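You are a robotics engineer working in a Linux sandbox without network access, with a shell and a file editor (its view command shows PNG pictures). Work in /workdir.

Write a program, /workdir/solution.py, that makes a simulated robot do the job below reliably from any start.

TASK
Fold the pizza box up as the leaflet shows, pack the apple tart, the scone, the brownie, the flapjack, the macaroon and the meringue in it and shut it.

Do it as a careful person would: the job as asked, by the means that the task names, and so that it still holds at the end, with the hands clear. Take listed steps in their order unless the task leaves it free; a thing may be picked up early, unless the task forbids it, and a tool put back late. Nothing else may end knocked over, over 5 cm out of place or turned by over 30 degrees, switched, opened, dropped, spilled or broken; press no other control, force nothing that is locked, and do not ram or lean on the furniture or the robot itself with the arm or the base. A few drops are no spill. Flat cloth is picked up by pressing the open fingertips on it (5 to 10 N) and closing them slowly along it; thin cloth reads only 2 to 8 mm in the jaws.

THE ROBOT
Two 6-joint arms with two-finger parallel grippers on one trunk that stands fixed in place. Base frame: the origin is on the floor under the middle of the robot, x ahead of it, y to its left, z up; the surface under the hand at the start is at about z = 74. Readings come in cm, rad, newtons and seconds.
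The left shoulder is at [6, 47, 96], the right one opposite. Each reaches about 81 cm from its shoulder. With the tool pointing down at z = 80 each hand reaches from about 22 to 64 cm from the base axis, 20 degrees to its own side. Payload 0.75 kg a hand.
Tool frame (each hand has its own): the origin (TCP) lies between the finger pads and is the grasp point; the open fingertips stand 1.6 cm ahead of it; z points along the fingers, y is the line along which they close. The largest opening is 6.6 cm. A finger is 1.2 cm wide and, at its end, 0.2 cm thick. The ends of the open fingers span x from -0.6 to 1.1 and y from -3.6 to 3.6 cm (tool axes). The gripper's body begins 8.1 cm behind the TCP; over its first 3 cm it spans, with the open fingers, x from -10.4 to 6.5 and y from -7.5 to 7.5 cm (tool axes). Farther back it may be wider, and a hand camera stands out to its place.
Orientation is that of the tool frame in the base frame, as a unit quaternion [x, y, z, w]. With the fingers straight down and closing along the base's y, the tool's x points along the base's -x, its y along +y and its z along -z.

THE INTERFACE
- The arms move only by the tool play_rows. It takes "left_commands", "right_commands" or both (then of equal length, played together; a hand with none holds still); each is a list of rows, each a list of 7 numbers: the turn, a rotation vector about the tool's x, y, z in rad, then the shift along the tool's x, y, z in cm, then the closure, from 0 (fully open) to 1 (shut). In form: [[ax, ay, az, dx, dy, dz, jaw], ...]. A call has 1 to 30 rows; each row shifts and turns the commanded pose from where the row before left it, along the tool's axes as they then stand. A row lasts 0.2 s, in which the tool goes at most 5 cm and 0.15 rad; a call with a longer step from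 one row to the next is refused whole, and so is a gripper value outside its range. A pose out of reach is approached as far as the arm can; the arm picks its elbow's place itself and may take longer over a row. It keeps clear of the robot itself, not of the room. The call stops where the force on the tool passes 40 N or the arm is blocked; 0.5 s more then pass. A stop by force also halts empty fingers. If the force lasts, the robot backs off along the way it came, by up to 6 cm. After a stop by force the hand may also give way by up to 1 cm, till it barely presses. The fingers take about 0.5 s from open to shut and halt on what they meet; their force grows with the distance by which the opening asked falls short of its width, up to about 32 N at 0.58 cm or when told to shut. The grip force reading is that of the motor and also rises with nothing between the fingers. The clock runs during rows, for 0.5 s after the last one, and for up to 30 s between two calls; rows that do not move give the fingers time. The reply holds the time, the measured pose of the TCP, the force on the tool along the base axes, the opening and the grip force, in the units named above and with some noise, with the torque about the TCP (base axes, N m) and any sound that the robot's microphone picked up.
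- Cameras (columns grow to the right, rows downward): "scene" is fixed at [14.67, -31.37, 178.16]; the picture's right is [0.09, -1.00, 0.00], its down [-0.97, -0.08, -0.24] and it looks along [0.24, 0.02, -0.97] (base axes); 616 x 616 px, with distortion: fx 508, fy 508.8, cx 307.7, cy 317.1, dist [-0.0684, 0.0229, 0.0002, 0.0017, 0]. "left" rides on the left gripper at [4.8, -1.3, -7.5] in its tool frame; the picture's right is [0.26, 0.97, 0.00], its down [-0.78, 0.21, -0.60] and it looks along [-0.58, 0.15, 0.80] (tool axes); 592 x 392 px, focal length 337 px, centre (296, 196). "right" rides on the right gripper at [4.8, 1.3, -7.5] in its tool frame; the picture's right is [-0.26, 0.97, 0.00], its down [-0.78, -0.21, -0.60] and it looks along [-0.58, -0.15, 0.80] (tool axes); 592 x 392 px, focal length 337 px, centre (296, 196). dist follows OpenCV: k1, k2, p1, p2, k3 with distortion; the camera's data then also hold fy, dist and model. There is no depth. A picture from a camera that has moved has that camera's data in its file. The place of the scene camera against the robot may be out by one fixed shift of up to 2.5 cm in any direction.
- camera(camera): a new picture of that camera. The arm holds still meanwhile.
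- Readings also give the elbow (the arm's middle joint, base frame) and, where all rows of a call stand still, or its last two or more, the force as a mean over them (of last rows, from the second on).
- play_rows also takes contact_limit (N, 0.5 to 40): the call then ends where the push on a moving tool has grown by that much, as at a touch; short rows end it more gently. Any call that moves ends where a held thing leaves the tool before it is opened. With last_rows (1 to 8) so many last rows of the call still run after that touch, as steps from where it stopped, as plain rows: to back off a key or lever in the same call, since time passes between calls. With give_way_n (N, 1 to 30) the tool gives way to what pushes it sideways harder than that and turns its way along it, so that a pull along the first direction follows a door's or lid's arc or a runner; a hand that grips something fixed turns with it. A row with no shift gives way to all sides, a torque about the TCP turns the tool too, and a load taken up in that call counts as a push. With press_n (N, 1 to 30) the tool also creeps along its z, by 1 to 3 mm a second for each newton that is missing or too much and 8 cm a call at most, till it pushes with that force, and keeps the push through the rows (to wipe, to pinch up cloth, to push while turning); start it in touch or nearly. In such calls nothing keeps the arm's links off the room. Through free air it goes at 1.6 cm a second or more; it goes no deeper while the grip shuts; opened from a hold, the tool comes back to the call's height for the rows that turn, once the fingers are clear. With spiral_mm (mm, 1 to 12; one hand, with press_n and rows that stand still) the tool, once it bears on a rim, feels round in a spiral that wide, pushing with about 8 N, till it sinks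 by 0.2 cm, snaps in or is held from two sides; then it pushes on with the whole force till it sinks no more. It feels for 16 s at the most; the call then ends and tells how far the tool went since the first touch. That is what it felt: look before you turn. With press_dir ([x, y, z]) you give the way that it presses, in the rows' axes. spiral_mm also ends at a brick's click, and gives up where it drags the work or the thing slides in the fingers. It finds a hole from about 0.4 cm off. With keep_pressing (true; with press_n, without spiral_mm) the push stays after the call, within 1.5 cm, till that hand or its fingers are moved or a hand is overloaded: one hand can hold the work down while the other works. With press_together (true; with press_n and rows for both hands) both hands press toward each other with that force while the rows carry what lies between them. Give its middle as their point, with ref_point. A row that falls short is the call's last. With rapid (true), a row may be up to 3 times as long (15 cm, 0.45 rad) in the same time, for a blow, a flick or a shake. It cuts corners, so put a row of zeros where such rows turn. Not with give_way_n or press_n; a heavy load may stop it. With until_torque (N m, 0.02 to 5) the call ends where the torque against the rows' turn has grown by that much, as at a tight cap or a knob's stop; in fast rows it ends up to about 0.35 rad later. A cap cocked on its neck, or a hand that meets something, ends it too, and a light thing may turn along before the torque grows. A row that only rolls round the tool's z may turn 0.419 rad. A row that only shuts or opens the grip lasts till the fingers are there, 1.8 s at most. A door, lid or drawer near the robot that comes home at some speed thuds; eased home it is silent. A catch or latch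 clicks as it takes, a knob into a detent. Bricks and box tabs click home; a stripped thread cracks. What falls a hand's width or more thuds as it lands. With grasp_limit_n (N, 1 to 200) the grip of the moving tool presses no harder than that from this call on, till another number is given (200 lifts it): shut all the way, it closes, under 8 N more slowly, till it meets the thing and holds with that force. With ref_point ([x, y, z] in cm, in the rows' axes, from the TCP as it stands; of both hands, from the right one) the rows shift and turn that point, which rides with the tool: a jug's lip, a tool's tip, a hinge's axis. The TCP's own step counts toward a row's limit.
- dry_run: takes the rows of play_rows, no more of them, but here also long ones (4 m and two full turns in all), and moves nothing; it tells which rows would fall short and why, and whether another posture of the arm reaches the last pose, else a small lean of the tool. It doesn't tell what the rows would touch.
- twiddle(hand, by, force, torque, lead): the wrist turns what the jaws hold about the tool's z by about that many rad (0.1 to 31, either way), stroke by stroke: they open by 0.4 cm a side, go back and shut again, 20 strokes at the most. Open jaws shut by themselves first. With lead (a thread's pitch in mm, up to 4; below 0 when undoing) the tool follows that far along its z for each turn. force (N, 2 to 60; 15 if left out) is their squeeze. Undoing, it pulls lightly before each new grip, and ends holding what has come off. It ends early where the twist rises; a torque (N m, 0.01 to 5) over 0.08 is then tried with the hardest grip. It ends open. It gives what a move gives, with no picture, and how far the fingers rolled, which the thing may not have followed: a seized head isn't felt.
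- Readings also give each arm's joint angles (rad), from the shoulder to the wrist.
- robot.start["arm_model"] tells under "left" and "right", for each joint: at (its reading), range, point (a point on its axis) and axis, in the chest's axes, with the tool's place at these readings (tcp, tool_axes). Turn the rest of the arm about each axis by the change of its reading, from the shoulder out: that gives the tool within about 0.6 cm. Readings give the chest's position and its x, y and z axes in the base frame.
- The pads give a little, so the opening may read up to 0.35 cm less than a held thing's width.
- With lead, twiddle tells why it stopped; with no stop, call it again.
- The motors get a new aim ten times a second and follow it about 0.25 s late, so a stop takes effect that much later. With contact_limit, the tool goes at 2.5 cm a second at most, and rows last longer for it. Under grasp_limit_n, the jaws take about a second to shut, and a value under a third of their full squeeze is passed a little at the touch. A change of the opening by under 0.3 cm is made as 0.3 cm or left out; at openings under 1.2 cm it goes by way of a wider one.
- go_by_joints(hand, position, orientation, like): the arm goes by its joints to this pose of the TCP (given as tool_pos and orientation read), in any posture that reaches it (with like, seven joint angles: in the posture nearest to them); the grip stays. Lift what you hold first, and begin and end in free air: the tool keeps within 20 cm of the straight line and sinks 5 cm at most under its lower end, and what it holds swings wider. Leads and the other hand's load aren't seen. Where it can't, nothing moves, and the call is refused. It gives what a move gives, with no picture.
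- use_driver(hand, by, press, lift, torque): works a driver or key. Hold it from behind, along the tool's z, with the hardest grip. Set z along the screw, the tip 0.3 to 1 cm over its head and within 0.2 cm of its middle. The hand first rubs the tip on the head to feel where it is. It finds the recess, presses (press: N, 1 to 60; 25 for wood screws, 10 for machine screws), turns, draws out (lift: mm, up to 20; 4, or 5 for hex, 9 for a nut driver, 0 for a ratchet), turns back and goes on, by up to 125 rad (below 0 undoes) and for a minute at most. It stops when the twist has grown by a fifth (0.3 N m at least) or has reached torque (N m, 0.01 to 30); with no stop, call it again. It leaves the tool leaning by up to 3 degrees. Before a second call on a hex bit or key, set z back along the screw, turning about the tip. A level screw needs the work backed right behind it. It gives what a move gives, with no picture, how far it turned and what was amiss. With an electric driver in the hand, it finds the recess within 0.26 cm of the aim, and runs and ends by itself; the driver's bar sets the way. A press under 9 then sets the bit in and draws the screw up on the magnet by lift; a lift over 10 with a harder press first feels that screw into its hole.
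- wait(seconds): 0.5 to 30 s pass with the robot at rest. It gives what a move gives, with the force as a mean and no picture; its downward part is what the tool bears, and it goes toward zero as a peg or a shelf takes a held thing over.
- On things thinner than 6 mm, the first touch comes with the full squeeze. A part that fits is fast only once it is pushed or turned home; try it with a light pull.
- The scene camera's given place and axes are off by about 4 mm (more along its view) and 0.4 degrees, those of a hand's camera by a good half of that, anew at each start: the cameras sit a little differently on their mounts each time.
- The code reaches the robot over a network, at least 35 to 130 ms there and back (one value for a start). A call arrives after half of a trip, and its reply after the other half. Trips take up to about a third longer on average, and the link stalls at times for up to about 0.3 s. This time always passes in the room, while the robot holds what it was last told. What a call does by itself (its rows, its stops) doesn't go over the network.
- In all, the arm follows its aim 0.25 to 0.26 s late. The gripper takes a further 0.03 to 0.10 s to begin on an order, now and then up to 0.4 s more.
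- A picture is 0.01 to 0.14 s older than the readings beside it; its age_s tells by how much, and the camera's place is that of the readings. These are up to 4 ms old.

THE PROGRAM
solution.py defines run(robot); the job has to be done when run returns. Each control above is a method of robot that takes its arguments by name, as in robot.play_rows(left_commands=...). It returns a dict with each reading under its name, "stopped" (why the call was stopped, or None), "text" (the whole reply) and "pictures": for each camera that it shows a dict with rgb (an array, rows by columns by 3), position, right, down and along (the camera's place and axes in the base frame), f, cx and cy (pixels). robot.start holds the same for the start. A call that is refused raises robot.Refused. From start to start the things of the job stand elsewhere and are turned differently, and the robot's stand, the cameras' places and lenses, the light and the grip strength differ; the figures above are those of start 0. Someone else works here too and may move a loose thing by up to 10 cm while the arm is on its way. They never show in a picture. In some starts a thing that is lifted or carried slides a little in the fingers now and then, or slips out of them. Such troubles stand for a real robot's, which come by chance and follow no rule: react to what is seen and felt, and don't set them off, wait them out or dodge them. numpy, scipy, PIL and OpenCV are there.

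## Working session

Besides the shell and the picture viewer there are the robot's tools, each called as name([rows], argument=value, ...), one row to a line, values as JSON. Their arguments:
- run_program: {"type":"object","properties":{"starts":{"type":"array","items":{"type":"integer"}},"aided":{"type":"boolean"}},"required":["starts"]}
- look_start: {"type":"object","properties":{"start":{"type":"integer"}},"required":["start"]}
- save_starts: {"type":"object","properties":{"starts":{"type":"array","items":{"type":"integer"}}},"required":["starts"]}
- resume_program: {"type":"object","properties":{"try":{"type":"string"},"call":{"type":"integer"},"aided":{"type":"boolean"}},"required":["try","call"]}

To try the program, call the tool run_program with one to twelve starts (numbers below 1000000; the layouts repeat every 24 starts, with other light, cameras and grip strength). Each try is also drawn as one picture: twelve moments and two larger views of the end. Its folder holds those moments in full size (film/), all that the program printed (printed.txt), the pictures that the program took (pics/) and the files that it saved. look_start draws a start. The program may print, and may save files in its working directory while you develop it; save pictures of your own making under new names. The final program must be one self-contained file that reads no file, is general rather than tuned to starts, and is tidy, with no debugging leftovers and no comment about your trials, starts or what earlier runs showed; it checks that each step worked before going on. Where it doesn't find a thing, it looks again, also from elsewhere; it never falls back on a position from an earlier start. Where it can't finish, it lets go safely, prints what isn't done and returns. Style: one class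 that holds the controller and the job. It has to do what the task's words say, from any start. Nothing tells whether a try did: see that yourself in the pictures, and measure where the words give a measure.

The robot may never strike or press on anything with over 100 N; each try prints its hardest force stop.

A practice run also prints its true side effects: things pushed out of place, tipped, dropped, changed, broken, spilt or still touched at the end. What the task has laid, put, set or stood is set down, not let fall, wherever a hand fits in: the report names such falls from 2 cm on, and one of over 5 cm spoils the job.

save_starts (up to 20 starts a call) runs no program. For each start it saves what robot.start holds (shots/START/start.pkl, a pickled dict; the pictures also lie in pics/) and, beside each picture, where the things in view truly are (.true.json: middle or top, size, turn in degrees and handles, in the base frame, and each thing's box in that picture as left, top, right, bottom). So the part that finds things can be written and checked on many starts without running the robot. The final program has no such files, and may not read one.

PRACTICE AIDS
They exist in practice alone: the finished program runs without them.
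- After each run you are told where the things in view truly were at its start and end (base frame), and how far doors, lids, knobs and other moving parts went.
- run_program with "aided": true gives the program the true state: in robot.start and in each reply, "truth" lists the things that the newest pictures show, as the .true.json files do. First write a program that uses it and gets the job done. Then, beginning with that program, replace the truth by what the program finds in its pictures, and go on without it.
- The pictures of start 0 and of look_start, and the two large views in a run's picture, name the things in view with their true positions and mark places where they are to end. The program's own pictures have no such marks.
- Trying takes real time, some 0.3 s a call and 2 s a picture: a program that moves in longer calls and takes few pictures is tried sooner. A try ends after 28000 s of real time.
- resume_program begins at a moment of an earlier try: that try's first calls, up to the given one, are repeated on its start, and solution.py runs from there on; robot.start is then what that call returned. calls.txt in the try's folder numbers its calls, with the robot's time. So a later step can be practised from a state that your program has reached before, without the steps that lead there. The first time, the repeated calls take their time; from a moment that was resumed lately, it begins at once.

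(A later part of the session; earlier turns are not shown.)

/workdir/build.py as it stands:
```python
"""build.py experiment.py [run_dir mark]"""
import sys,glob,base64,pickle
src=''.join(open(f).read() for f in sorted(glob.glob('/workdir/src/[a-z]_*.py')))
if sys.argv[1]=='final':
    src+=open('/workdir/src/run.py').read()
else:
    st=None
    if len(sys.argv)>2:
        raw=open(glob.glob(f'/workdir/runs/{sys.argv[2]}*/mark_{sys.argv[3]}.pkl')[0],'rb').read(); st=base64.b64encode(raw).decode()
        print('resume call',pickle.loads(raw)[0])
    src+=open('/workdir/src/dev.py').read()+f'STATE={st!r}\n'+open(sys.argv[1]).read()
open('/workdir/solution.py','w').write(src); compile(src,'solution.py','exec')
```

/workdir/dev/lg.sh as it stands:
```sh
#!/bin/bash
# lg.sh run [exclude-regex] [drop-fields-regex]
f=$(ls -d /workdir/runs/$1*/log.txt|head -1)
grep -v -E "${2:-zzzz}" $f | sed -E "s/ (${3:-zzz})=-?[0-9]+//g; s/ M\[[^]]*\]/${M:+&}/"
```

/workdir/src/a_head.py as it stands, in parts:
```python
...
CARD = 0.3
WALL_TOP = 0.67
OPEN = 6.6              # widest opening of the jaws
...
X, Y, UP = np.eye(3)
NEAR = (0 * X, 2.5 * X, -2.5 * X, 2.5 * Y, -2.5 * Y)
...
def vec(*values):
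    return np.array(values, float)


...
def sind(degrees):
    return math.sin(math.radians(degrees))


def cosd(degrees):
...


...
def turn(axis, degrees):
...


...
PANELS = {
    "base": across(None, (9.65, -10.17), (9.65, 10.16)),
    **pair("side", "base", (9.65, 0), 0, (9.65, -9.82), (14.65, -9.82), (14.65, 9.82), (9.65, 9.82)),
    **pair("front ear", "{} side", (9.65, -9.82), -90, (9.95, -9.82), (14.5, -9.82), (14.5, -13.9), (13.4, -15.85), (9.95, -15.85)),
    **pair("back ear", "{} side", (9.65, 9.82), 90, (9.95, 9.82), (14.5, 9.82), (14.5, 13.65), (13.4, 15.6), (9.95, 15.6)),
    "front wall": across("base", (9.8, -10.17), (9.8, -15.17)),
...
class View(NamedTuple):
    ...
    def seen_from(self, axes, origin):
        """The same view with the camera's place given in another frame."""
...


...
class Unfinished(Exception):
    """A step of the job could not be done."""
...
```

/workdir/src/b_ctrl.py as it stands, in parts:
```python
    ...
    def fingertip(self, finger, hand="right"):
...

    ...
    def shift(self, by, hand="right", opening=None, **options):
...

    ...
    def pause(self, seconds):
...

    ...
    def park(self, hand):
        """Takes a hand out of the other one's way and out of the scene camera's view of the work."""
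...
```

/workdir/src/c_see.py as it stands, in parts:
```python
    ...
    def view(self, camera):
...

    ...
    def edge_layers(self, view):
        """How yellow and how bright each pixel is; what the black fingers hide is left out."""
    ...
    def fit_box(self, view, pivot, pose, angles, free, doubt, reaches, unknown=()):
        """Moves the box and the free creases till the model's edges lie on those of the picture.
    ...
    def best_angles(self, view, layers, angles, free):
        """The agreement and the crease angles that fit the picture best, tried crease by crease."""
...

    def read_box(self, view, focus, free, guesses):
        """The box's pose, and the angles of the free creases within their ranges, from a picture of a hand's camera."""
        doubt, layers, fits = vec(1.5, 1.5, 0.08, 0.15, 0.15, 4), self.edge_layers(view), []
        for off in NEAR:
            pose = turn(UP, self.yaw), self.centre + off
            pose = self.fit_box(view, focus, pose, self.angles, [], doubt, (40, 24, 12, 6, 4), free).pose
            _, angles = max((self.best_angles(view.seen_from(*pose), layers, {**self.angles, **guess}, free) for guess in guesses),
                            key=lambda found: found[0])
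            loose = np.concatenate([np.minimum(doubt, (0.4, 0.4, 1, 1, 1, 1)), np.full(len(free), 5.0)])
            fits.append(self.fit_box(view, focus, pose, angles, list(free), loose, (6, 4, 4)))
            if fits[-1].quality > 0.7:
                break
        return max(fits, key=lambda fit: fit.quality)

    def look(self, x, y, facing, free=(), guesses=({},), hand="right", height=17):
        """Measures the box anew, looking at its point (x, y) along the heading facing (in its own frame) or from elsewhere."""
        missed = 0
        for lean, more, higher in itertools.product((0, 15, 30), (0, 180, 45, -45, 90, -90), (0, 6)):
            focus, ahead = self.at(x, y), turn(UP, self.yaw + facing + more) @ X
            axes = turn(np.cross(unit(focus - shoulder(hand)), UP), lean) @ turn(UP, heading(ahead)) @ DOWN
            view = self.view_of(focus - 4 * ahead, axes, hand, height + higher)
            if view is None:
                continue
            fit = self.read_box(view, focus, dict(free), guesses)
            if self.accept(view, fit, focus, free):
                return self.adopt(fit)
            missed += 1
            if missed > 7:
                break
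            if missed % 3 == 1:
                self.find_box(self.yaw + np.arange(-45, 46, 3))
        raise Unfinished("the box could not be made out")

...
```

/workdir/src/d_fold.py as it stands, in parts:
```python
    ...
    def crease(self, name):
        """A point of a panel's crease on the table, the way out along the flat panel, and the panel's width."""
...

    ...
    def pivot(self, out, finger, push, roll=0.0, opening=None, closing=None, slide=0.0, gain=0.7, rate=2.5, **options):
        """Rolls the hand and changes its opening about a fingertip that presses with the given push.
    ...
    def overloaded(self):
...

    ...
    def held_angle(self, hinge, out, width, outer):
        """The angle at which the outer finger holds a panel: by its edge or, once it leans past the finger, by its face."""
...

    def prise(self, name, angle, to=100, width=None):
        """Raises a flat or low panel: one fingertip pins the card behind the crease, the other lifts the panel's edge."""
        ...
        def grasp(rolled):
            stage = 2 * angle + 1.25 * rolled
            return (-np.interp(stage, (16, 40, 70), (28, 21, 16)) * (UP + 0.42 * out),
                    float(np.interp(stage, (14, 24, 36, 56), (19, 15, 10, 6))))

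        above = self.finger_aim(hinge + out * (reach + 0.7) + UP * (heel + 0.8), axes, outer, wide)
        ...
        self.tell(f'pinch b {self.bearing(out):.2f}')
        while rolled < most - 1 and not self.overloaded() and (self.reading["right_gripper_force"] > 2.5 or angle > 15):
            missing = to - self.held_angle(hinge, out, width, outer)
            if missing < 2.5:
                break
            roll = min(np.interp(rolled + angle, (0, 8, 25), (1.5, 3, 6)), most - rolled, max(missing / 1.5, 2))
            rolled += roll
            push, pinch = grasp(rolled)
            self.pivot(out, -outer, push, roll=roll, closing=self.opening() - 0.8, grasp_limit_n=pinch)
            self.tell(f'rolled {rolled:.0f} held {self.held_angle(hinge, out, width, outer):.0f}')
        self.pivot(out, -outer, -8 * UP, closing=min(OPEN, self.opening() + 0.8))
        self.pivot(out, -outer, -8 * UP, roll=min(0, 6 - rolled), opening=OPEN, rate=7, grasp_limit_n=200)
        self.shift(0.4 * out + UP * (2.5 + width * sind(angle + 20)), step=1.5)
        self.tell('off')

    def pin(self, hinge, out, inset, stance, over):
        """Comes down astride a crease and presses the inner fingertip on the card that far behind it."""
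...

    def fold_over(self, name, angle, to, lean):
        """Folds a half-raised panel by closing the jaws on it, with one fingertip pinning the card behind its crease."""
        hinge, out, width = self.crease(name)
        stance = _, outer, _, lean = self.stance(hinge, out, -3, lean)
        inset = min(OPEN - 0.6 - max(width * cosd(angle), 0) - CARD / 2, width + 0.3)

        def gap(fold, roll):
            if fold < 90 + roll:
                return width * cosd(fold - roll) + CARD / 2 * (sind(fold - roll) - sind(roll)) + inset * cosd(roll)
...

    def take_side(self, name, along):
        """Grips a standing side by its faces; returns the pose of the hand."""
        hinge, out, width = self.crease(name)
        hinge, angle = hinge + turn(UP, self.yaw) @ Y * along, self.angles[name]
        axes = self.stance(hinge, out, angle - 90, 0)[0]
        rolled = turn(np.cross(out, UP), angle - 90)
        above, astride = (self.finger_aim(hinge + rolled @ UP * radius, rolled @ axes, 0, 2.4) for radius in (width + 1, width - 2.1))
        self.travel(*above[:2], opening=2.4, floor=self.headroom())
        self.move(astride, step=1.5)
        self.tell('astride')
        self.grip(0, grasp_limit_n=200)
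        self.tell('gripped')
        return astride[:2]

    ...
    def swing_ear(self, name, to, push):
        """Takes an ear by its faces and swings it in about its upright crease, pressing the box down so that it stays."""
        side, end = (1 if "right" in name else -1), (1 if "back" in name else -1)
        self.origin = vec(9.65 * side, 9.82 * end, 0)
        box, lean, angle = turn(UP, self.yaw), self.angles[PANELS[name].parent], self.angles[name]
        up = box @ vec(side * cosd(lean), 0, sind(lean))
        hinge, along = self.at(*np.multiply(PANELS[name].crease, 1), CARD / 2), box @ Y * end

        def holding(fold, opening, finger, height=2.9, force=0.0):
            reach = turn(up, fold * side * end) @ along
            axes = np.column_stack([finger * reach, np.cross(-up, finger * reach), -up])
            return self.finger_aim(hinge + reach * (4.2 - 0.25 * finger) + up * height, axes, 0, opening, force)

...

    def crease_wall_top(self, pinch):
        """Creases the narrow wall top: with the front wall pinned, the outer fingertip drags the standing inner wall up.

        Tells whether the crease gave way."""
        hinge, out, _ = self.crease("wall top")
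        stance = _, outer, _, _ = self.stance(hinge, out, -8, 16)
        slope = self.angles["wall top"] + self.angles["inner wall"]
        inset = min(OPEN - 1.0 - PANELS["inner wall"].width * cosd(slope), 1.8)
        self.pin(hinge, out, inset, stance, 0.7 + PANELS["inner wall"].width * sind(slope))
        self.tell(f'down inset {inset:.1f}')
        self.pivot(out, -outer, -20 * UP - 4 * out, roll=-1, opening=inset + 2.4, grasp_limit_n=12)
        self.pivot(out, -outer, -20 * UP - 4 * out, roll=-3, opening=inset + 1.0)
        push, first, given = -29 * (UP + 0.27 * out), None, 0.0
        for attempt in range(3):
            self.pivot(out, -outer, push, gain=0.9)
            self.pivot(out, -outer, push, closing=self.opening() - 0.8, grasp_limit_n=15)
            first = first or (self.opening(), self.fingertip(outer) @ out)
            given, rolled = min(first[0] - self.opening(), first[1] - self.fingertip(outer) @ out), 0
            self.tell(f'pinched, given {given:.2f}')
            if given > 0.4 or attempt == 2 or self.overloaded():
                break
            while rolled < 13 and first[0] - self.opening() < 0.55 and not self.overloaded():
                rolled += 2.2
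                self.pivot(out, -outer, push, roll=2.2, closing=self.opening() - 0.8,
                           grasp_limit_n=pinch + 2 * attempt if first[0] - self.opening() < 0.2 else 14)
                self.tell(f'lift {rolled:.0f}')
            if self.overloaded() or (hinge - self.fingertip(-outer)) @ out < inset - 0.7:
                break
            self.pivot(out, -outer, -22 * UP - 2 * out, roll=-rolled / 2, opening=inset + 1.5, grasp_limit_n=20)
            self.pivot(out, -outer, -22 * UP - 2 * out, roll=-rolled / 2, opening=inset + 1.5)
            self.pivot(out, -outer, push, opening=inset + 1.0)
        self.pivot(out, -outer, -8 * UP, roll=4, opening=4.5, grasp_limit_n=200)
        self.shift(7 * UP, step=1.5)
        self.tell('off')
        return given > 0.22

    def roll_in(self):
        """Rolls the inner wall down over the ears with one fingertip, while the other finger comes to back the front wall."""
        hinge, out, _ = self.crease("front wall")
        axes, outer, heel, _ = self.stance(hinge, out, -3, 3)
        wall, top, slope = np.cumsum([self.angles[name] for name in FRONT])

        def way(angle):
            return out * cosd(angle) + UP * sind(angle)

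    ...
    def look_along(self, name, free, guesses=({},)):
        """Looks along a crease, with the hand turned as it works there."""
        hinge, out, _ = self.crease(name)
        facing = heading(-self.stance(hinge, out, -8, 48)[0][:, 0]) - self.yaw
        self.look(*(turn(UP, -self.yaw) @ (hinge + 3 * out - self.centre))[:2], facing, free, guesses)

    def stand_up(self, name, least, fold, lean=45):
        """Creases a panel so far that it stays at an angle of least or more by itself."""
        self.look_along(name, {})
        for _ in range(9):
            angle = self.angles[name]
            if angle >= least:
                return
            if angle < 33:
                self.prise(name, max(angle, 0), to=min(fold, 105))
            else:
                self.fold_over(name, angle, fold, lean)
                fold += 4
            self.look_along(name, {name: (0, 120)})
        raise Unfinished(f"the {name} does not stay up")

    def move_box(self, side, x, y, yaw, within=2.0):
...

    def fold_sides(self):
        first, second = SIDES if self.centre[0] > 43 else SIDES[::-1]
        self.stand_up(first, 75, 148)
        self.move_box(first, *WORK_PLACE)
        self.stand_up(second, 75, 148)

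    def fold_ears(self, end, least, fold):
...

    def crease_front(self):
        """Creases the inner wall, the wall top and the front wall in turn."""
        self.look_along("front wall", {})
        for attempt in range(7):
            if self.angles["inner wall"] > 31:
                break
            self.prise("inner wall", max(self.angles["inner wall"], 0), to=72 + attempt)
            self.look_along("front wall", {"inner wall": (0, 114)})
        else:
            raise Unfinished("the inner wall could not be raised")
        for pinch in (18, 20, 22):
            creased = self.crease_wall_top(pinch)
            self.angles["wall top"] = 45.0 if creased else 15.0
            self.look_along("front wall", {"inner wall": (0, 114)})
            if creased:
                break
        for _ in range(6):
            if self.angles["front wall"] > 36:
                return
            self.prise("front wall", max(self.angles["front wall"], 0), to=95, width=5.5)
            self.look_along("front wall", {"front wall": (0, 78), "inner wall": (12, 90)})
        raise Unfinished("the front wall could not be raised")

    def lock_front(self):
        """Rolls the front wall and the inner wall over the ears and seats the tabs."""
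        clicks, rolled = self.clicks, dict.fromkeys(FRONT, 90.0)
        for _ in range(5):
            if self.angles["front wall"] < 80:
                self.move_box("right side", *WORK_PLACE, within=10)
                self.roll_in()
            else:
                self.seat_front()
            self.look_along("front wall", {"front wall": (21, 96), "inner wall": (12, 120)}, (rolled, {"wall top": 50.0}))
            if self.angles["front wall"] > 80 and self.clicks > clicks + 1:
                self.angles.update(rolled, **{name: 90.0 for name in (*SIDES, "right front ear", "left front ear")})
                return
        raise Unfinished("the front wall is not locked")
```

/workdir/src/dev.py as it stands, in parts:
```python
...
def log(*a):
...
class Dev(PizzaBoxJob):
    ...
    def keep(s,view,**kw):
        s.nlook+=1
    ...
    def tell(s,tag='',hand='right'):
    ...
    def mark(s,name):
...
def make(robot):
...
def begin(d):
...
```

```bash
cd /workdir; cp -r src tmp/src_old4; python3 - <<'EOF'
import re
p='src/d_fold.py'; s=open(p).read()
def rep(a,b,n=1):
    global s
    assert s.count(a)>=1,a
    s=s.replace(a,b,n)
rep('''            stage = 2 * angle + 1.25 * rolled
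            return (-np.interp(stage, (16, 40, 70), (28, 21, 16)) * (UP + 0.42 * out),
                    float(np.interp(stage, (14, 24, 36, 56), (19, 15, 10, 6))))
''','''            stage = 2 * angle + 1.25 * rolled
            down, squeeze = np.interp(stage, (16, 40, 70), (28, 21, 16)), np.interp(stage, (14, 24, 36, 56), (19, 15, 10, 6))
            return -down * UP - min(0.42 * down, 0.65 * squeeze * cosd(rolled)) * out, float(squeeze)
''')
rep('''            self.pivot(out, -outer, push, roll=roll, closing=self.opening() - 0.8, grasp_limit_n=pinch)
''','''            self.pivot(out, -outer, push, roll=roll, closing=self.opening() - np.clip(0.07 * missing, 0.35, 0.8), grasp_limit_n=pinch)
''')
a=s.index('    def fold_over('); b=s.index('    def take_side(')
s=s[:a]+'''    def fold_over(self, name, angle, to, lean=45, width=None, rise=0.0):
        """Folds a half-raised panel by closing the jaws on it, with one fingertip pinning the card behind its crease.

        rise is how high over that crease the panel's own begins."""
        hinge, out, own_width = self.crease(name)
        stance = _, outer, _, lean = self.stance(hinge, out, -3, lean)
        width = width or own_width
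        inset = min(OPEN - 0.75 - max(width * cosd(angle), 0) - rise / 2, width + 0.3 - 1.5 * rise)

        def gap(fold, roll):
            if fold < 90 + roll:
                return width * cosd(fold - roll) + CARD / 2 * sind(fold - roll) + (rise - CARD / 2) * sind(roll) + inset * cosd(roll)
            return (inset * sind(fold) + CARD / 2 * (1 + cosd(fold)) - rise * cosd(fold)) / sind(fold - roll)

        def farthest(fold):
            return min(fold, lean + math.degrees(math.acos(max((0.3 - inset * cosd(lean)) / width, -1))))

        roomy = inset > 0.7 * width
        to = farthest(to if roomy else min(to, 130))
        self.pin(hinge, out, inset, stance, rise + width * sind(angle))
        self.tell(f'down inset {inset:.1f} to {to:.0f} lean {lean:.0f}')
        push, upright = -18 * UP - 3 * out, min(to, 90 + lean)
        for third in (1, 2, 3):
            self.pivot(out, -outer, push, roll=lean / 3, rate=5, grasp_limit_n=20,
                       opening=min(OPEN, gap(angle + (upright - angle) * third / 3, lean * third / 3)))
        if to > upright:
            self.pivot(out, -outer, push, opening=gap(to, lean))
        for _ in range(2 * roomy):
            inset, held = (hinge - self.fingertip(-outer)) @ out, self.held_angle(hinge + rise * UP, out, width, outer)
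            self.tell(f'fold {to:.0f} held {held:.0f}')
            if gap(held, lean) - gap(farthest(to), lean) > 0.12 and not self.overloaded():
                self.pivot(out, -outer, push, opening=self.opening() + gap(farthest(to), lean) - gap(held, lean))
        self.pause(1.5)
        self.tell('folded')
        self.pivot(out, -outer, push / 2, roll=-lean / 2, opening=min(OPEN, inset + 2.2), rate=7, grasp_limit_n=200)
        self.pivot(out, -outer, push / 3, roll=-lean / 2, opening=OPEN, rate=7)
        self.shift(UP * (width + 1.5), step=1.5)
        self.tell('off')

'''+s[b:]
rep("self.angles[PANELS[name].parent], self.angles[name]","min(self.angles[PANELS[name].parent], 88), self.angles[name]")
a=s.index('    def crease_wall_top('); b=s.index('    def roll_in(')
s=s[:a]+'''    def crease_wall_top(self, pinch):
        """Creases the narrow wall top: with the front wall pinned, the outer fingertip drags the standing inner wall up."""
        hinge, out, _ = self.crease("wall top")
        stance = _, outer, _, _ = self.stance(hinge, out, -8, 16)
        slope = self.angles["wall top"] + self.angles["inner wall"]
        inset = min(OPEN - 1.0 - PANELS["inner wall"].width * cosd(slope), 1.8)
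        self.pin(hinge, out, inset, stance, 0.7 + PANELS["inner wall"].width * sind(slope))
        self.tell(f'down inset {inset:.1f}')
        self.pivot(out, -outer, -20 * UP - 4 * out, roll=-1, opening=inset + 2.4, grasp_limit_n=12)
        self.pivot(out, -outer, -20 * UP - 4 * out, roll=-3, opening=inset + 1.0)
        push, first = -29 * (UP + 0.27 * out), None
        for squeeze, most in ((pinch, 13), (pinch + 2, 8)):
            self.pivot(out, -outer, push, gain=0.9)
            self.pivot(out, -outer, push, closing=self.opening() - 0.8, grasp_limit_n=15)
            first, rolled = first or self.opening(), 0
            self.tell('pinched')
            while rolled < most and first - self.opening() < 0.5 and not self.overloaded():
                rolled += 2.2
                self.pivot(out, -outer, push, roll=2.2, closing=self.opening() - 0.8, grasp_limit_n=squeeze)
                self.tell(f'lift {rolled:.0f}')
            if most < 13 or first - self.opening() > 0.5 or self.overloaded() or (hinge - self.fingertip(-outer)) @ out < inset - 0.7:
                break
            for _ in range(2):
                self.pivot(out, -outer, -22 * UP - 2 * out, roll=-rolled / 2, opening=inset + 1.5, grasp_limit_n=20)
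            self.pivot(out, -outer, push, opening=inset + 1.0)
        self.pivot(out, -outer, -8 * UP, roll=4 - rolled, opening=4.5, grasp_limit_n=200)
        self.shift(7 * UP, step=1.5)
        self.tell('off')

'''+s[b:]
rep("(hinge + 3 * out - self.centre)","(hinge - 4 * out - self.centre)")
rep('''                self.fold_over(name, angle, fold, lean)
                fold += 4
''','''                self.fold_over(name, angle, fold, lean)
                fold += 3 * (angle > 62)
''')
rep("self.stand_up(first, 75, 148)","self.stand_up(first, 85, 157)")
rep("self.stand_up(second, 75, 148)","self.stand_up(second, 85, 157)")
a=s.index('    def crease_front('); b=s.index('    def lock_front(')
s=s[:a]+'''    def crease_front(self):
        """Creases the inner wall, the wall top and the front wall in turn."""
        self.look_along("front wall", {})
        for attempt in range(7):
            if self.angles["inner wall"] > 31:
                break
            self.prise("inner wall", max(self.angles["inner wall"], 0), to=84 + attempt)
            self.look_along("front wall", {"inner wall": (0, 114)})
        else:
            raise Unfinished("the inner wall could not be raised")
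        for attempt in range(9):
            wall, slope = self.angles["front wall"], self.angles["wall top"] + self.angles["inner wall"]
            if wall > 36:
                return
            if wall > 10 or (slope > 87 and attempt):
                self.prise("front wall", max(wall, 0), to=95, width=5.5)
                self.look_along("front wall", {"front wall": (0, 78), "inner wall": (-39, 90)})
                continue
            if slope > 64 and attempt:
                self.fold_over("wall top", slope, 172, width=4.9, rise=WALL_TOP)
            else:
                self.crease_wall_top(min(18 + attempt, 22))
            self.angles["wall top"] = 45.0
            self.look_along("front wall", {"inner wall": (-39, 90)})
        raise Unfinished("the front wall could not be raised")

'''+s[b:]
open(p,'w').write(s)

p='src/c_see.py'; s=open(p).read()
a=s.index('    def read_box('); b=s.index('    def look(')
s=s[:a]+'''    def read_box(self, view, focus, free, guesses):
        """The box's pose, and the angles of the free creases within their ranges, from a picture of a hand's camera."""
        layers, fits, doubt = self.edge_layers(view), [], vec(0.4, 0.4, 0.08, 0.15, 0.15, 1, *[5] * len(free))
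        for off, rough in [(0 * X, True), *((0.4 * off, False) for off in NEAR), *((off, True) for off in NEAR[1:])]:
            pose = self.fit_box(view, focus, (turn(UP, self.yaw), self.centre + off), self.angles, [],
                                doubt[:6] * (vec(4, 4, 1, 1, 1, 4) if rough else 1), (40, 24, 12, 6, 4)[2 - 2 * rough:], free).pose
            _, angles = max((self.best_angles(view.seen_from(*pose), layers, {**self.angles, **guess}, free) for guess in guesses),
                            key=lambda found: found[0])
            fits.append(self.fit_box(view, focus, pose, angles, list(free), doubt, (6, 4, 4)))
            if fits[-1].quality > 0.72:
                break
        return max(fits, key=lambda fit: fit.quality)

'''+s[b:]
open(p,'w').write(s)
EOF
cat > tmp/e.py <<'EOF'
def run(robot):
    d=make(robot)
    try:
        begin(d); d.mark('cal')
        d.fold_sides(); d.mark('sides')
        d.fold_ears('front',62,131); d.mark('ears')
        d.crease_front(); d.mark('creased')
        d.lock_front(); d.mark('front')
        d.move_box('right side',42,-42,180)
        d.fold_ears('back',85,156); d.mark('backears')
        for n in ('right wing','left wing'): d.stand_up(n,90,160)
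        d.stand_up('flap',62,124,35); d.mark('flap')
    except Unfinished as e: log('UNFINISHED',e); print(e)
    d.park('right'); d.keep(d.view('scene'),kind='scene'); log('time',d.reading['time'])
EOF
python3 build.py tmp/e.py
```

```text
(no output)
```

run_program(starts=[2,16], aided=true)

```text
start 2: the program ran to its end; ended at 935 s after 581 calls; force stops 6, the hardest at 55 N; side effects: none; picture: runs/081_start2/film.png
truly, at the start (base frame, cm): pizza box middle [44.9, -35.6, 74.1], turned -172.0 degrees; apple tart middle [40.2, 7.0, 74.9], turned -128.0 degrees; pizza box inside top [45.0, -35.8, 74.3], turned -172.0 degrees; scone middle [36.0, -5.4, 75.2], turned -38.0 degrees; brownie middle [48.9, 3.2, 75.0], turned -70.0 degrees; flapjack middle [48.5, -2.8, 74.9], turned -5.0 degrees; macaroon middle [58.7, 5.1, 75.2], turned -115.0 degrees; meringue middle [60.7, -10.4, 75.2], turned -72.0 degrees; pizza box right side middle [32.9, -37.4, 74.1], turned to 0.0 degrees (shut 90.0, open 0.0); pizza box front wall middle [43.1, -23.1, 74.1], turned to -0.0 degrees (shut 90.0, open 0.0); pizza box left side middle [57.0, -33.8, 74.1], turned to 0.0 degrees (shut 90.0, open 0.0); pizza box back wall middle [46.8, -48.1, 74.1], turned to -0.0 degrees (shut 90.0, open 0.0); pizza box wall top middle [42.7, -20.2, 74.1], turned to -0.0 degrees (shut 90.0, open 0.0); pizza box right front ear middle [31.1, -24.7, 74.1], turned to -0.0 degrees (shut 90.0, open 0.0); pizza box inner wall middle [42.3, -17.5, 74.1], turned to 0.0 degrees (shut 90.0, open 0.0); pizza box right back ear middle [34.8, -49.9, 74.1], turned to 0.0 degrees (shut 90.0, open 0.0)
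truly, at the end (base frame, cm): pizza box middle [37.6, -49.5, 74.1], turned -176.0 degrees; apple tart middle [40.2, 7.0, 74.9], turned -128.0 degrees; pizza box inside top [37.6, -49.7, 74.3], turned -176.0 degrees; scone middle [36.0, -5.4, 75.2], turned -38.0 degrees; brownie middle [48.9, 3.2, 75.0], turned -70.0 degrees; flapjack middle [48.5, -2.8, 74.9], turned -5.0 degrees; macaroon middle [58.7, 5.1, 75.2], turned -115.0 degrees; meringue middle [60.7, -10.4, 75.2], turned -72.0 degrees; pizza box right lid wing middle [28.1, -75.4, 74.2], turned to 0.0 degrees (shut 90.0, open 0.0); pizza box right back ear middle [27.0, -62.2, 76.7], turned to -39.6 degrees (shut 90.0, open 0.0); pizza box lid middle [39.3, -74.3, 74.1], turned to 0.0 degrees (shut 90.0, open 0.0); pizza box lid flap middle [40.0, -86.0, 74.2], turned to 0.8 degrees (shut 90.0, open 0.0); pizza box back wall middle [38.5, -62.2, 74.1], turned to -0.0 degrees (shut 90.0, open 0.0); pizza box right side middle [28.0, -50.1, 76.7], turned to 90.3 degrees (shut 90.0, open 0.0); pizza box left back ear middle [48.5, -61.5, 76.6], turned to -0.3 degrees (shut 90.0, open 0.0); pizza box left lid wing middle [50.4, -73.9, 74.2], turned to 0.0 degrees (shut 90.0, open 0.0)
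truly, parts that move: pizza box right side turns from 90 (shut) to 0 (open) degrees: 0 at the start, 0 to 160.3 on the way, 90.3 at the end; pizza box front wall turns from 90 (shut) to 0 (open) degrees: -0 at the start, -0.1 to 76.4 on the way, 38.2 at the end; pizza box left side turns from 90 (shut) to 0 (open) degrees: 0 at the start, 0 to 140.3 on the way, 81.7 at the end; pizza box back wall turns from 90 (shut) to 0 (open) degrees: -0 at the start, -0.9 to 0.2 on the way, -0 at the end; pizza box wall top turns from 90 (shut) to 0 (open) degrees: -0 at the start, -0 to 112.5 on the way, 63.6 at the end; pizza box right front ear turns from 90 (shut) to 0 (open) degrees: -0 at the start, -76.4 to 131.5 on the way, 86.6 at the end; pizza box inner wall turns from 90 (shut) to 0 (open) degrees: 0 at the start, 0 to 61.6 on the way, 33.4 at the end; pizza box right back ear turns from 90 (shut) to 0 (open) degrees: 0 at the start, -76.3 to 0.1 on the way, -39.6 at the end
the front wall is not locked

start 16: the program ran to its end; ended at 357 s after 250 calls; force stops 0; side effects: none; picture: runs/081_start16/film.png
truly, at the start (base frame, cm): pizza box middle [51.8, -34.3, 74.1], turned 176.0 degrees; apple tart middle [33.5, -2.8, 74.9], turned -94.0 degrees; pizza box inside top [51.8, -34.4, 74.3], turned 176.0 degrees; scone middle [39.8, -0.9, 75.2], turned -86.0 degrees; brownie middle [48.9, 5.7, 75.0], turned -76.0 degrees; flapjack middle [48.2, -2.0, 74.9], turned -3.0 degrees; macaroon middle [59.1, 7.7, 75.2], turned -111.0 degrees; meringue middle [54.9, -8.5, 75.2], turned -60.0 degrees; pizza box right front ear middle [40.7, -20.6, 74.1], turned to -0.0 degrees (shut 90.0, open 0.0); pizza box right side middle [39.7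, -33.4, 74.1], turned to 0.0 degrees (shut 90.0, open 0.0); pizza box wall top middle [53.0, -18.8, 74.1], turned to -0.0 degrees (shut 90.0, open 0.0); pizza box inner wall middle [53.2, -16.0, 74.1], turned to 0.0 degrees (shut 90.0, open 0.0); pizza box front wall middle [52.8, -21.6, 74.1], turned to -0.0 degrees (shut 90.0, open 0.0); pizza box right back ear middle [38.8, -45.9, 74.1], turned to 0.0 degrees (shut 90.0, open 0.0)
truly, at the end (base frame, cm): pizza box middle [62.7, -36.0, 74.2], turned -175.0 degrees; apple tart middle [33.5, -2.8, 74.9], turned -94.0 degrees; pizza box inside top [62.7, -36.1, 74.3], turned -175.0 degrees; scone middle [39.8, -0.9, 75.2], turned -86.0 degrees; brownie middle [48.9, 5.7, 75.0], turned -76.0 degrees; flapjack middle [48.2, -2.0, 74.9], turned -3.0 degrees; macaroon middle [59.1, 7.7, 75.2], turned -111.0 degrees; meringue middle [54.9, -8.5, 75.2], turned -60.0 degrees; pizza box right lid wing middle [53.9, -62.1, 74.2], turned to 0.0 degrees (shut 90.0, open 0.0)
truly, parts that move: pizza box right front ear turns from 90 (shut) to 0 (open) degrees: -0 at the start, -0 to 0.4 on the way, 0.4 at the end; pizza box right side turns from 90 (shut) to 0 (open) degrees: 0 at the start, 0 to 109.3 on the way, 93.3 at the end; pizza box wall top turns from 90 (shut) to 0 (open) degrees: -0 at the start, -0 to -0 on the way, -0 at the end; pizza box inner wall turns from 90 (shut) to 0 (open) degrees: 0 at the start, 0 to 0 on the way, -0 at the end; pizza box front wall turns from 90 (shut) to 0 (open) degrees: -0 at the start, -0 to 0.1 on the way, 0 at the end; pizza box right back ear turns from 90 (shut) to 0 (open) degrees: 0 at the start, 0 to 1.1 on the way, 0.9 at the end; pizza box right lid wing turns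 from 90 (shut) to 0 (open) degrees: 0 at the start, 0 to 0 on the way, 0 at the end; pizza box lid flap turns from 90 (shut) to 0 (open) degrees: 0 at the start, 0 to 0 on the way, 0 at the end
a place is out of the arm's reach
```

```bash
cd /workdir; dev/lg.sh 081_start16 "level|calibrate|slid|rolled" "zzz" | awk '/mark cal/,/time/' | cut -c1-170 | head -90
```

```text
== mark cal at call 28, t=49.1
31 LOOK1 q 0.92 err [0.03 0.09] 0.1 
-- prise right side 0.0 t=53
47 pinch b -0.40: op 5.97/17 F[-12 -1 29] [-1.1 -0. 0.4][4.9 -0.1 0.1] box 52.9,-34.0,176.6 
57 off: op 6.57/0 F[3 1 -2] [-0.2 0.4 3.2][6.3 0.2 4. ] box 53.0,-34.0,176.9 
60 LOOK2 q 0.92 err [-0.03  0.11] 0.1 Rs=-1/0
-- prise right side 0 t=90
76 pinch b -0.31: op 6.01/18 F[-10 0 26] [-1.2 -0.4 0.5][4.8 -0.9 0.2] box 54.8,-34.9,181.3 
84 off: op 6.60/0 F[4 1 -2] [-0.1 0. 3.2][6.4 -0.7 4.1] box 54.8,-34.9,181.4 
87 LOOK3 q 0.92 err [0.   0.07] -0.1 Rs=-1/0
-- prise right side 0 t=125
110 pinch b -0.09: op 6.30/17 F[-13 -1 29] [-1.4 2. 0.6][4.8 1.3 0.3] box 59.2,-35.3,184.2 
115 off: op 6.60/0 F[3 -1 -3] [-0.8 2.1 4.1][5.7 1.2 4.2] box 59.2,-35.3,184.2 
118 LOOK4 q 0.92 err [0.05 0.07] -0.1 Rs=-0/0
-- prise right side 0 t=164
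137 pinch b -0.54: op 6.20/16 F[-13 -1 25] [-1.4 1.4 0.6][4.8 0.9 0.3] box 62.8,-35.4,185.4 
145 off: op 6.57/0 F[4 0 -2] [-0.3 1.4 2.7][6.2 0.9 3.6] box 62.7,-35.4,185.6 
148 LOOK5 q 0.92 err [0.05 0.08] -0.3 Rs=0/0
-- prise right side 0.2 t=204
159 pinch b -0.30: op 6.04/16 F[-12 -1 26] [-1.2 -0.1 0.5][4.8 -0.2 0.2] box 62.7,-35.4,185.6 
173 off: op 6.57/0 F[5 0 -3] [0.6 -0.1 3.1][7.1 -0.2 4.1] box 62.7,-35.3,186.2 Rs=14
176 LOOK6 q 0.93 err [-0.01  0.09] -0.0 Rs=15/14
-- prise right side 14.6 t=245
187 pinch b -0.04: op 6.34/12 F[-8 -1 24] [-1.7 -0. 0.5][4.6 -0.1 0.2] box 62.8,-35.3,186.0 Rs=15
197 off: op 6.60/0 F[3 1 -2] [-0.2 -0.2 3.9][6.4 -0.1 4.9] box 62.8,-35.3,186.2 Rs=28
200 LOOK7 q 0.94 err [0.05 0.09] -0.0 Rs=27/28
-- prise right side 26.9 t=278
210 pinch b -0.17: op 6.24/5 F[-3 0 18] [-2.1 0. 0.6][4.2 0.1 0.4] box 62.8,-35.3,186.2 Rs=29
219 off: op 6.60/0 F[4 1 -2] [-0.2 0.2 5. ][6.3 0.2 6. ] box 62.8,-35.3,186.1 Rs=38
222 LOOK8 q 0.93 err [0.06 0.1 ] -0.0 Rs=38/38
-- fold_over right side 38.4 157 45 t=309
228 down inset 1.9 to 130 lean 32: op 6.50/0 F[-4 -1 19] [-1.7 -0.1 0.5][4.8 -0. 0.5] box 62.8,-35.3,186.0 Rs=38
  [231] !! right hand out of reach, approached as far as the arm can: row 5 (row 5: joint 2 at its end (1 is at the shoulder); short by 0.5 cm and 0.035 rad)
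233 folded: op 1.49/0 F[-1 0 16] [-1.2 -0.1 0.6][0.1 -0.1 1.3] box 62.7,-35.3,186.4 Rs=109
236 off: op 6.60/0 F[0 0 -3] [-0.8 0.1 5.8][5.8 0. 5.7] box 62.9,-35.3,186.2 Rs=60
239 LOOK9 q 0.92 err [0.08 0.1 ] -0.1 Rs=61/60
-- fold_over right side 60.8 157 45 t=336
245 down inset 3.4 to 130 lean 32: op 6.53/0 F[-2 0 17] [-3.1 -0.1 0.5][3.4 0. 0.5] box 62.9,-35.3,186.2 Rs=60
UNFINISHED a place is out of the arm's reach
time 356.5
```

```bash
cd /workdir; dev/lg.sh 081_start2 "level|calibrate|slid|rolled|pinch b|astride|gripped" "zzz" | awk '/mark cal/,/mark ears/' | cut -c1-170 | head -100
```

```text
== mark cal at call 30, t=59.4
33 LOOK1 q 0.74 err [-0.07  0.06] -0.0 
-- prise right side 0.0 t=64
  [46] STOP row 3: the force on the tool passed its limit at 40 N (the readings ar
49 off: op 6.60/0 F[2 1 -2] [-0.5 -0.2 5.1][6. -0.1 4.8] box 45.4,-35.9,187.5 
52 LOOK2 q 0.77 err [-0.09  0.  ] 0.1 Rs=-0/0
-- prise right side 0 t=87
76 off: op 6.60/0 F[3 1 -3] [1.1 1.8 3.8][7.6 2.8 3.5] box 53.8,-35.1,178.8 
79 LOOK3 q 0.11 err [-8.54 -0.97] 7.2 Rs=96/0
   CHEAT right side 96 -> 0
   CHEAT pose
-- prise right side 0.0 t=123
  [102] STOP row 3: the held thing left the tool; the commanded pose is now the mea
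105 off: op 6.58/0 F[3 0 -2] [0.9 0.3 4.3][7.4 0.3 4.8] box 55.3,-35.2,179.2 Rs=11
108 LOOK4 q 0.73 err [-0.14  0.05] -0.1 Rs=11/11
-- prise right side 11.4 t=163
131 off: op 6.60/0 F[3 0 -2] [0.7 0.3 4.5][7.2 0.2 5.4] box 55.7,-35.2,179.4 Rs=29
134 LOOK5 q 0.75 err [-0.06  0.05] -0.1 Rs=27/29
-- prise right side 27.2 t=198
156 off: op 6.60/0 F[1 1 -2] [0.5 0.3 5.5][7.1 0.3 6.5] box 55.6,-35.2,179.5 Rs=54
159 LOOK6 q 0.88 err [-0.03  0.11] -0.1 Rs=53/54
-- fold_over right side 53.0 157 45 t=234
163 down inset 2.8 to 130 lean 45: op 6.53/0 F[-4 -1 17] [-2.6 -0.2 0.8][3.9 -0.1 0.7] box 55.6,-35.2,179.5 Rs=54
167 folded: op 2.40/0 F[-3 1 19] [-2.5 -0.1 0.8][-0.8 -0.2 2.5] box 55.5,-35.2,179.7 Rs=122
170 off: op 6.55/0 F[0 0 -3] [-2.1 0. 6.4][4.4 -0.1 6.5] box 55.7,-35.2,179.7 Rs=67
173 LOOK7 q 0.82 err [-0.05  0.16] -0.3 Rs=67/67
-- fold_over right side 66.9 157 45 t=256
177 down inset 3.9 to 157 lean 45: op 6.50/0 F[-2 0 17] [-3.5 -0.2 0.8][3. -0.2 0.8] box 55.7,-35.2,179.7 Rs=67
181 fold 157 held 138: op 1.90/17 F[-6 0 20] [-3.6 -0.2 0.7][-2.2 -0.2 2. ] box 55.6,-35.2,179.7 Rs=145 Rfe=-22 Rbe=-22
182 fold 157 held 147: op 1.37/14 F[-9 -1 23] [-3.5 -0.2 0.7][-2.6 -0.2 1.7] box 55.6,-35.2,179.7 Rs=156 Rfe=-60 Rbe=-60
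184 folded: op 1.15/17 F[-4 -1 20] [-3.5 -0.2 0.7][-2.7 -0.2 1.5] box 55.6,-35.2,179.7 Rs=160 Rfe=-76 Rbe=-76
187 off: op 6.60/0 F[0 -1 -3] [-3.2 0.2 6.3][3.4 0.1 6.6] box 55.8,-35.2,179.7 Rs=92 Rfe=-40 Rbe=-40
190 LOOK8 q 0.58 err [-0.16  0.14] -0.3 Rs=92/92
194 carried: op 0.19/33 F[4 1 0] [-0. 3.8 2.9][0.1 3.8 2.9] box 42.3,-43.9,181.0 Rs=91 Rfe=-40 Rbe=-40
198 LOOK9 q 0.57 err [-0.04 -0.03] -0.1 Rs=90/91
201 LOOK10 q 0.75 err [0.02 0.08] -0.2 
-- prise left side 0.0 t=304
226 off: op 6.60/0 F[0 -1 -2] [-5.6 -0.3 4.3][1. -0.3 3.8] box 41.8,-43.9,181.4 Rs=91 Ls=6
229 LOOK11 q 0.83 err [0.08 0.01] 0.0 Ls=3/6
-- prise left side 2.9 t=339
255 off: op 6.41/0 F[0 0 -2] [-6.1 -0.2 4.6][0.3 -0.2 4. ] box 41.0,-44.0,181.9 Rs=91 Ls=22
258 LOOK12 q 0.74 err [0.05 0.11] 0.1 Ls=13/22
   CHEAT left side 13 -> 22
-- prise left side 21.9 t=378
280 off: op 6.55/0 F[1 0 -3] [-6.1 -0.3 5.9][0.5 -0.4 5.4] box 40.2,-44.1,182.6 Rs=90 Ls=38
283 LOOK13 q 0.84 err [0.03 0.09] -0.0 Ls=42/38
-- fold_over left side 41.6 157 45 t=412
287 down inset 2.1 to 130 lean 45: op 6.50/0 F[3 0 19] [-4.3 -0.1 0.4][2.2 -0. 0.5] box 40.2,-44.1,182.6 Rs=90 Ls=38
291 folded: op 1.87/0 F[3 0 17] [0.8 -0.1 1.9][2.1 -0.1 0.6] box 40.2,-44.1,182.6 Rs=90 Ls=124
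294 off: op 6.60/0 F[0 0 -3] [-4.1 -0. 5.9][2.5 -0.1 6.2] box 39.7,-44.2,183.0 Rs=90 Ls=68
297 LOOK14 q 0.82 err [ 0.11 -0.01] -0.1 Ls=72/68
-- fold_over left side 71.6 157 45 t=434
301 down inset 4.3 to 157 lean 45: op 6.55/0 F[2 1 18] [-2.3 0. 0.4][4.2 0.1 0.5] box 39.7,-44.2,183.0 Rs=90 Ls=68
305 fold 157 held 149: op 1.80/1 F[6 -1 15] [1.6 0.1 1.9][2.9 0. 0.6] box 38.4,-44.5,184.9 Rs=90 Ls=135 Lbe=-2 Lfe=-2
306 fold 157 held 152: op 1.30/7 F[6 0 15] [1.7 0.1 1.8][2.7 0. 0.9] box 38.4,-44.5,184.9 Rs=90 Ls=139 Lbe=-6 Lfe=-6
308 folded: op 1.20/7 F[4 0 17] [1.8 0. 1.7][2.6 0. 0.8] box 38.4,-44.5,184.9 Rs=90 Ls=140 Lbe=-9 Lfe=-9
311 off: op 6.60/0 F[0 0 -2] [-3.3 0.4 6.1][3.3 0.1 6.4] box 38.2,-44.5,185.2 Rs=90 Ls=82
314 LOOK15 q 0.69 err [ 0.09 -0.07] -0.6 Ls=86/82
== mark sides at call 315, t=466.1
318 LOOK16 q 0.65 err [-0.16  0.05] -0.5 Rfe=98/-39 Rs=92/90
   CHEAT right front ear 98 -> -39
-- swing_ear right front ear 131 8 t=472
322 ear 5: op 0.19/33 F[-2 -1 1] [-0.4 -4.6 2.9][-0.2 -4.6 2.9] box 38.1,-44.5,185.3 Rs=88 Ls=82 Rfe=5 Rbe=-40
323 ear 50: op 0.19/33 F[-2 -1 1] [-3.5 -3. 3. ][-3.3 -3.1 3. ] box 38.0,-44.5,185.5 Rs=88 Ls=82 Rfe=50 Rbe=-40
324 ear 94: op 0.19/33 F[3 1 -2] [-4.6 0.4 3. ][-4.6 0.2 3. ] box 37.6,-44.4,185.5 Rs=88 Ls=82 Rfe=94 Rbe=-40
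325 ear 131: op 0.19/33 F[0 1 0] [-3.4 3.1 2.9][-3.5 3. 2.9] box 37.5,-44.4,185.3 Rs=88 Ls=82 Rfe=131 Rbe=-40
328 off: op 2.47/0 F[0 0 -2] [-4.5 -0. 6.9][-4. -2.4 6.9] box 38.0,-44.6,184.7 Rs=88 Ls=82 Rfe=73 Rbe=-40
331 LOOK17 q 0.73 err [-0.16  0.09] -0.5 Rfe=73/73 Rs=89/88
335 LOOK18 q 0.78 err [-0.04 -0.12] -0.3 Lfe=-0/-0 Ls=83/82
-- swing_ear left front ear 131 8 t=519
339 ear 34: op 0.19/33 F[4 2 0] [1.9 -3.1 3.1][1.7 -3.2 3.1] box 38.0,-44.6,184.7 Rs=88 Ls=84 Rfe=73 Lfe=34
340 ear 68: op 0.19/33 F[4 2 0] [3.2 -1.3 3.3][3.2 -1.5 3.3] box 37.9,-44.6,185.0 Rs=88 Ls=83 Rfe=73 Lfe=68
341 ear 102: op 0.19/33 F[5 3 3] [3.4 0.8 3.3][3.4 0.6 3.3] box 37.8,-44.7,185.0 Rs=88 Ls=84 Rfe=73 Lfe=102
342 ear 131: op 0.19/33 F[-3 0 9] [2.5 2.5 3.2][2.6 2.4 3.2] box 37.8,-44.8,185.3 Rs=88 Ls=84 Rfe=73 Lfe=131
345 off: op 2.47/0 F[0 0 -2] [3.3 0.1 6.9][2.6 -2.2 6.8] box 37.9,-44.7,185.2 Rs=88 Ls=82 Rfe=73 Lfe=72
348 LOOK19 q 0.67 err [-0.02 -0.07] -0.2 Lfe=73/72 Ls=84/82
== mark ears at call 349, t=548.3
```

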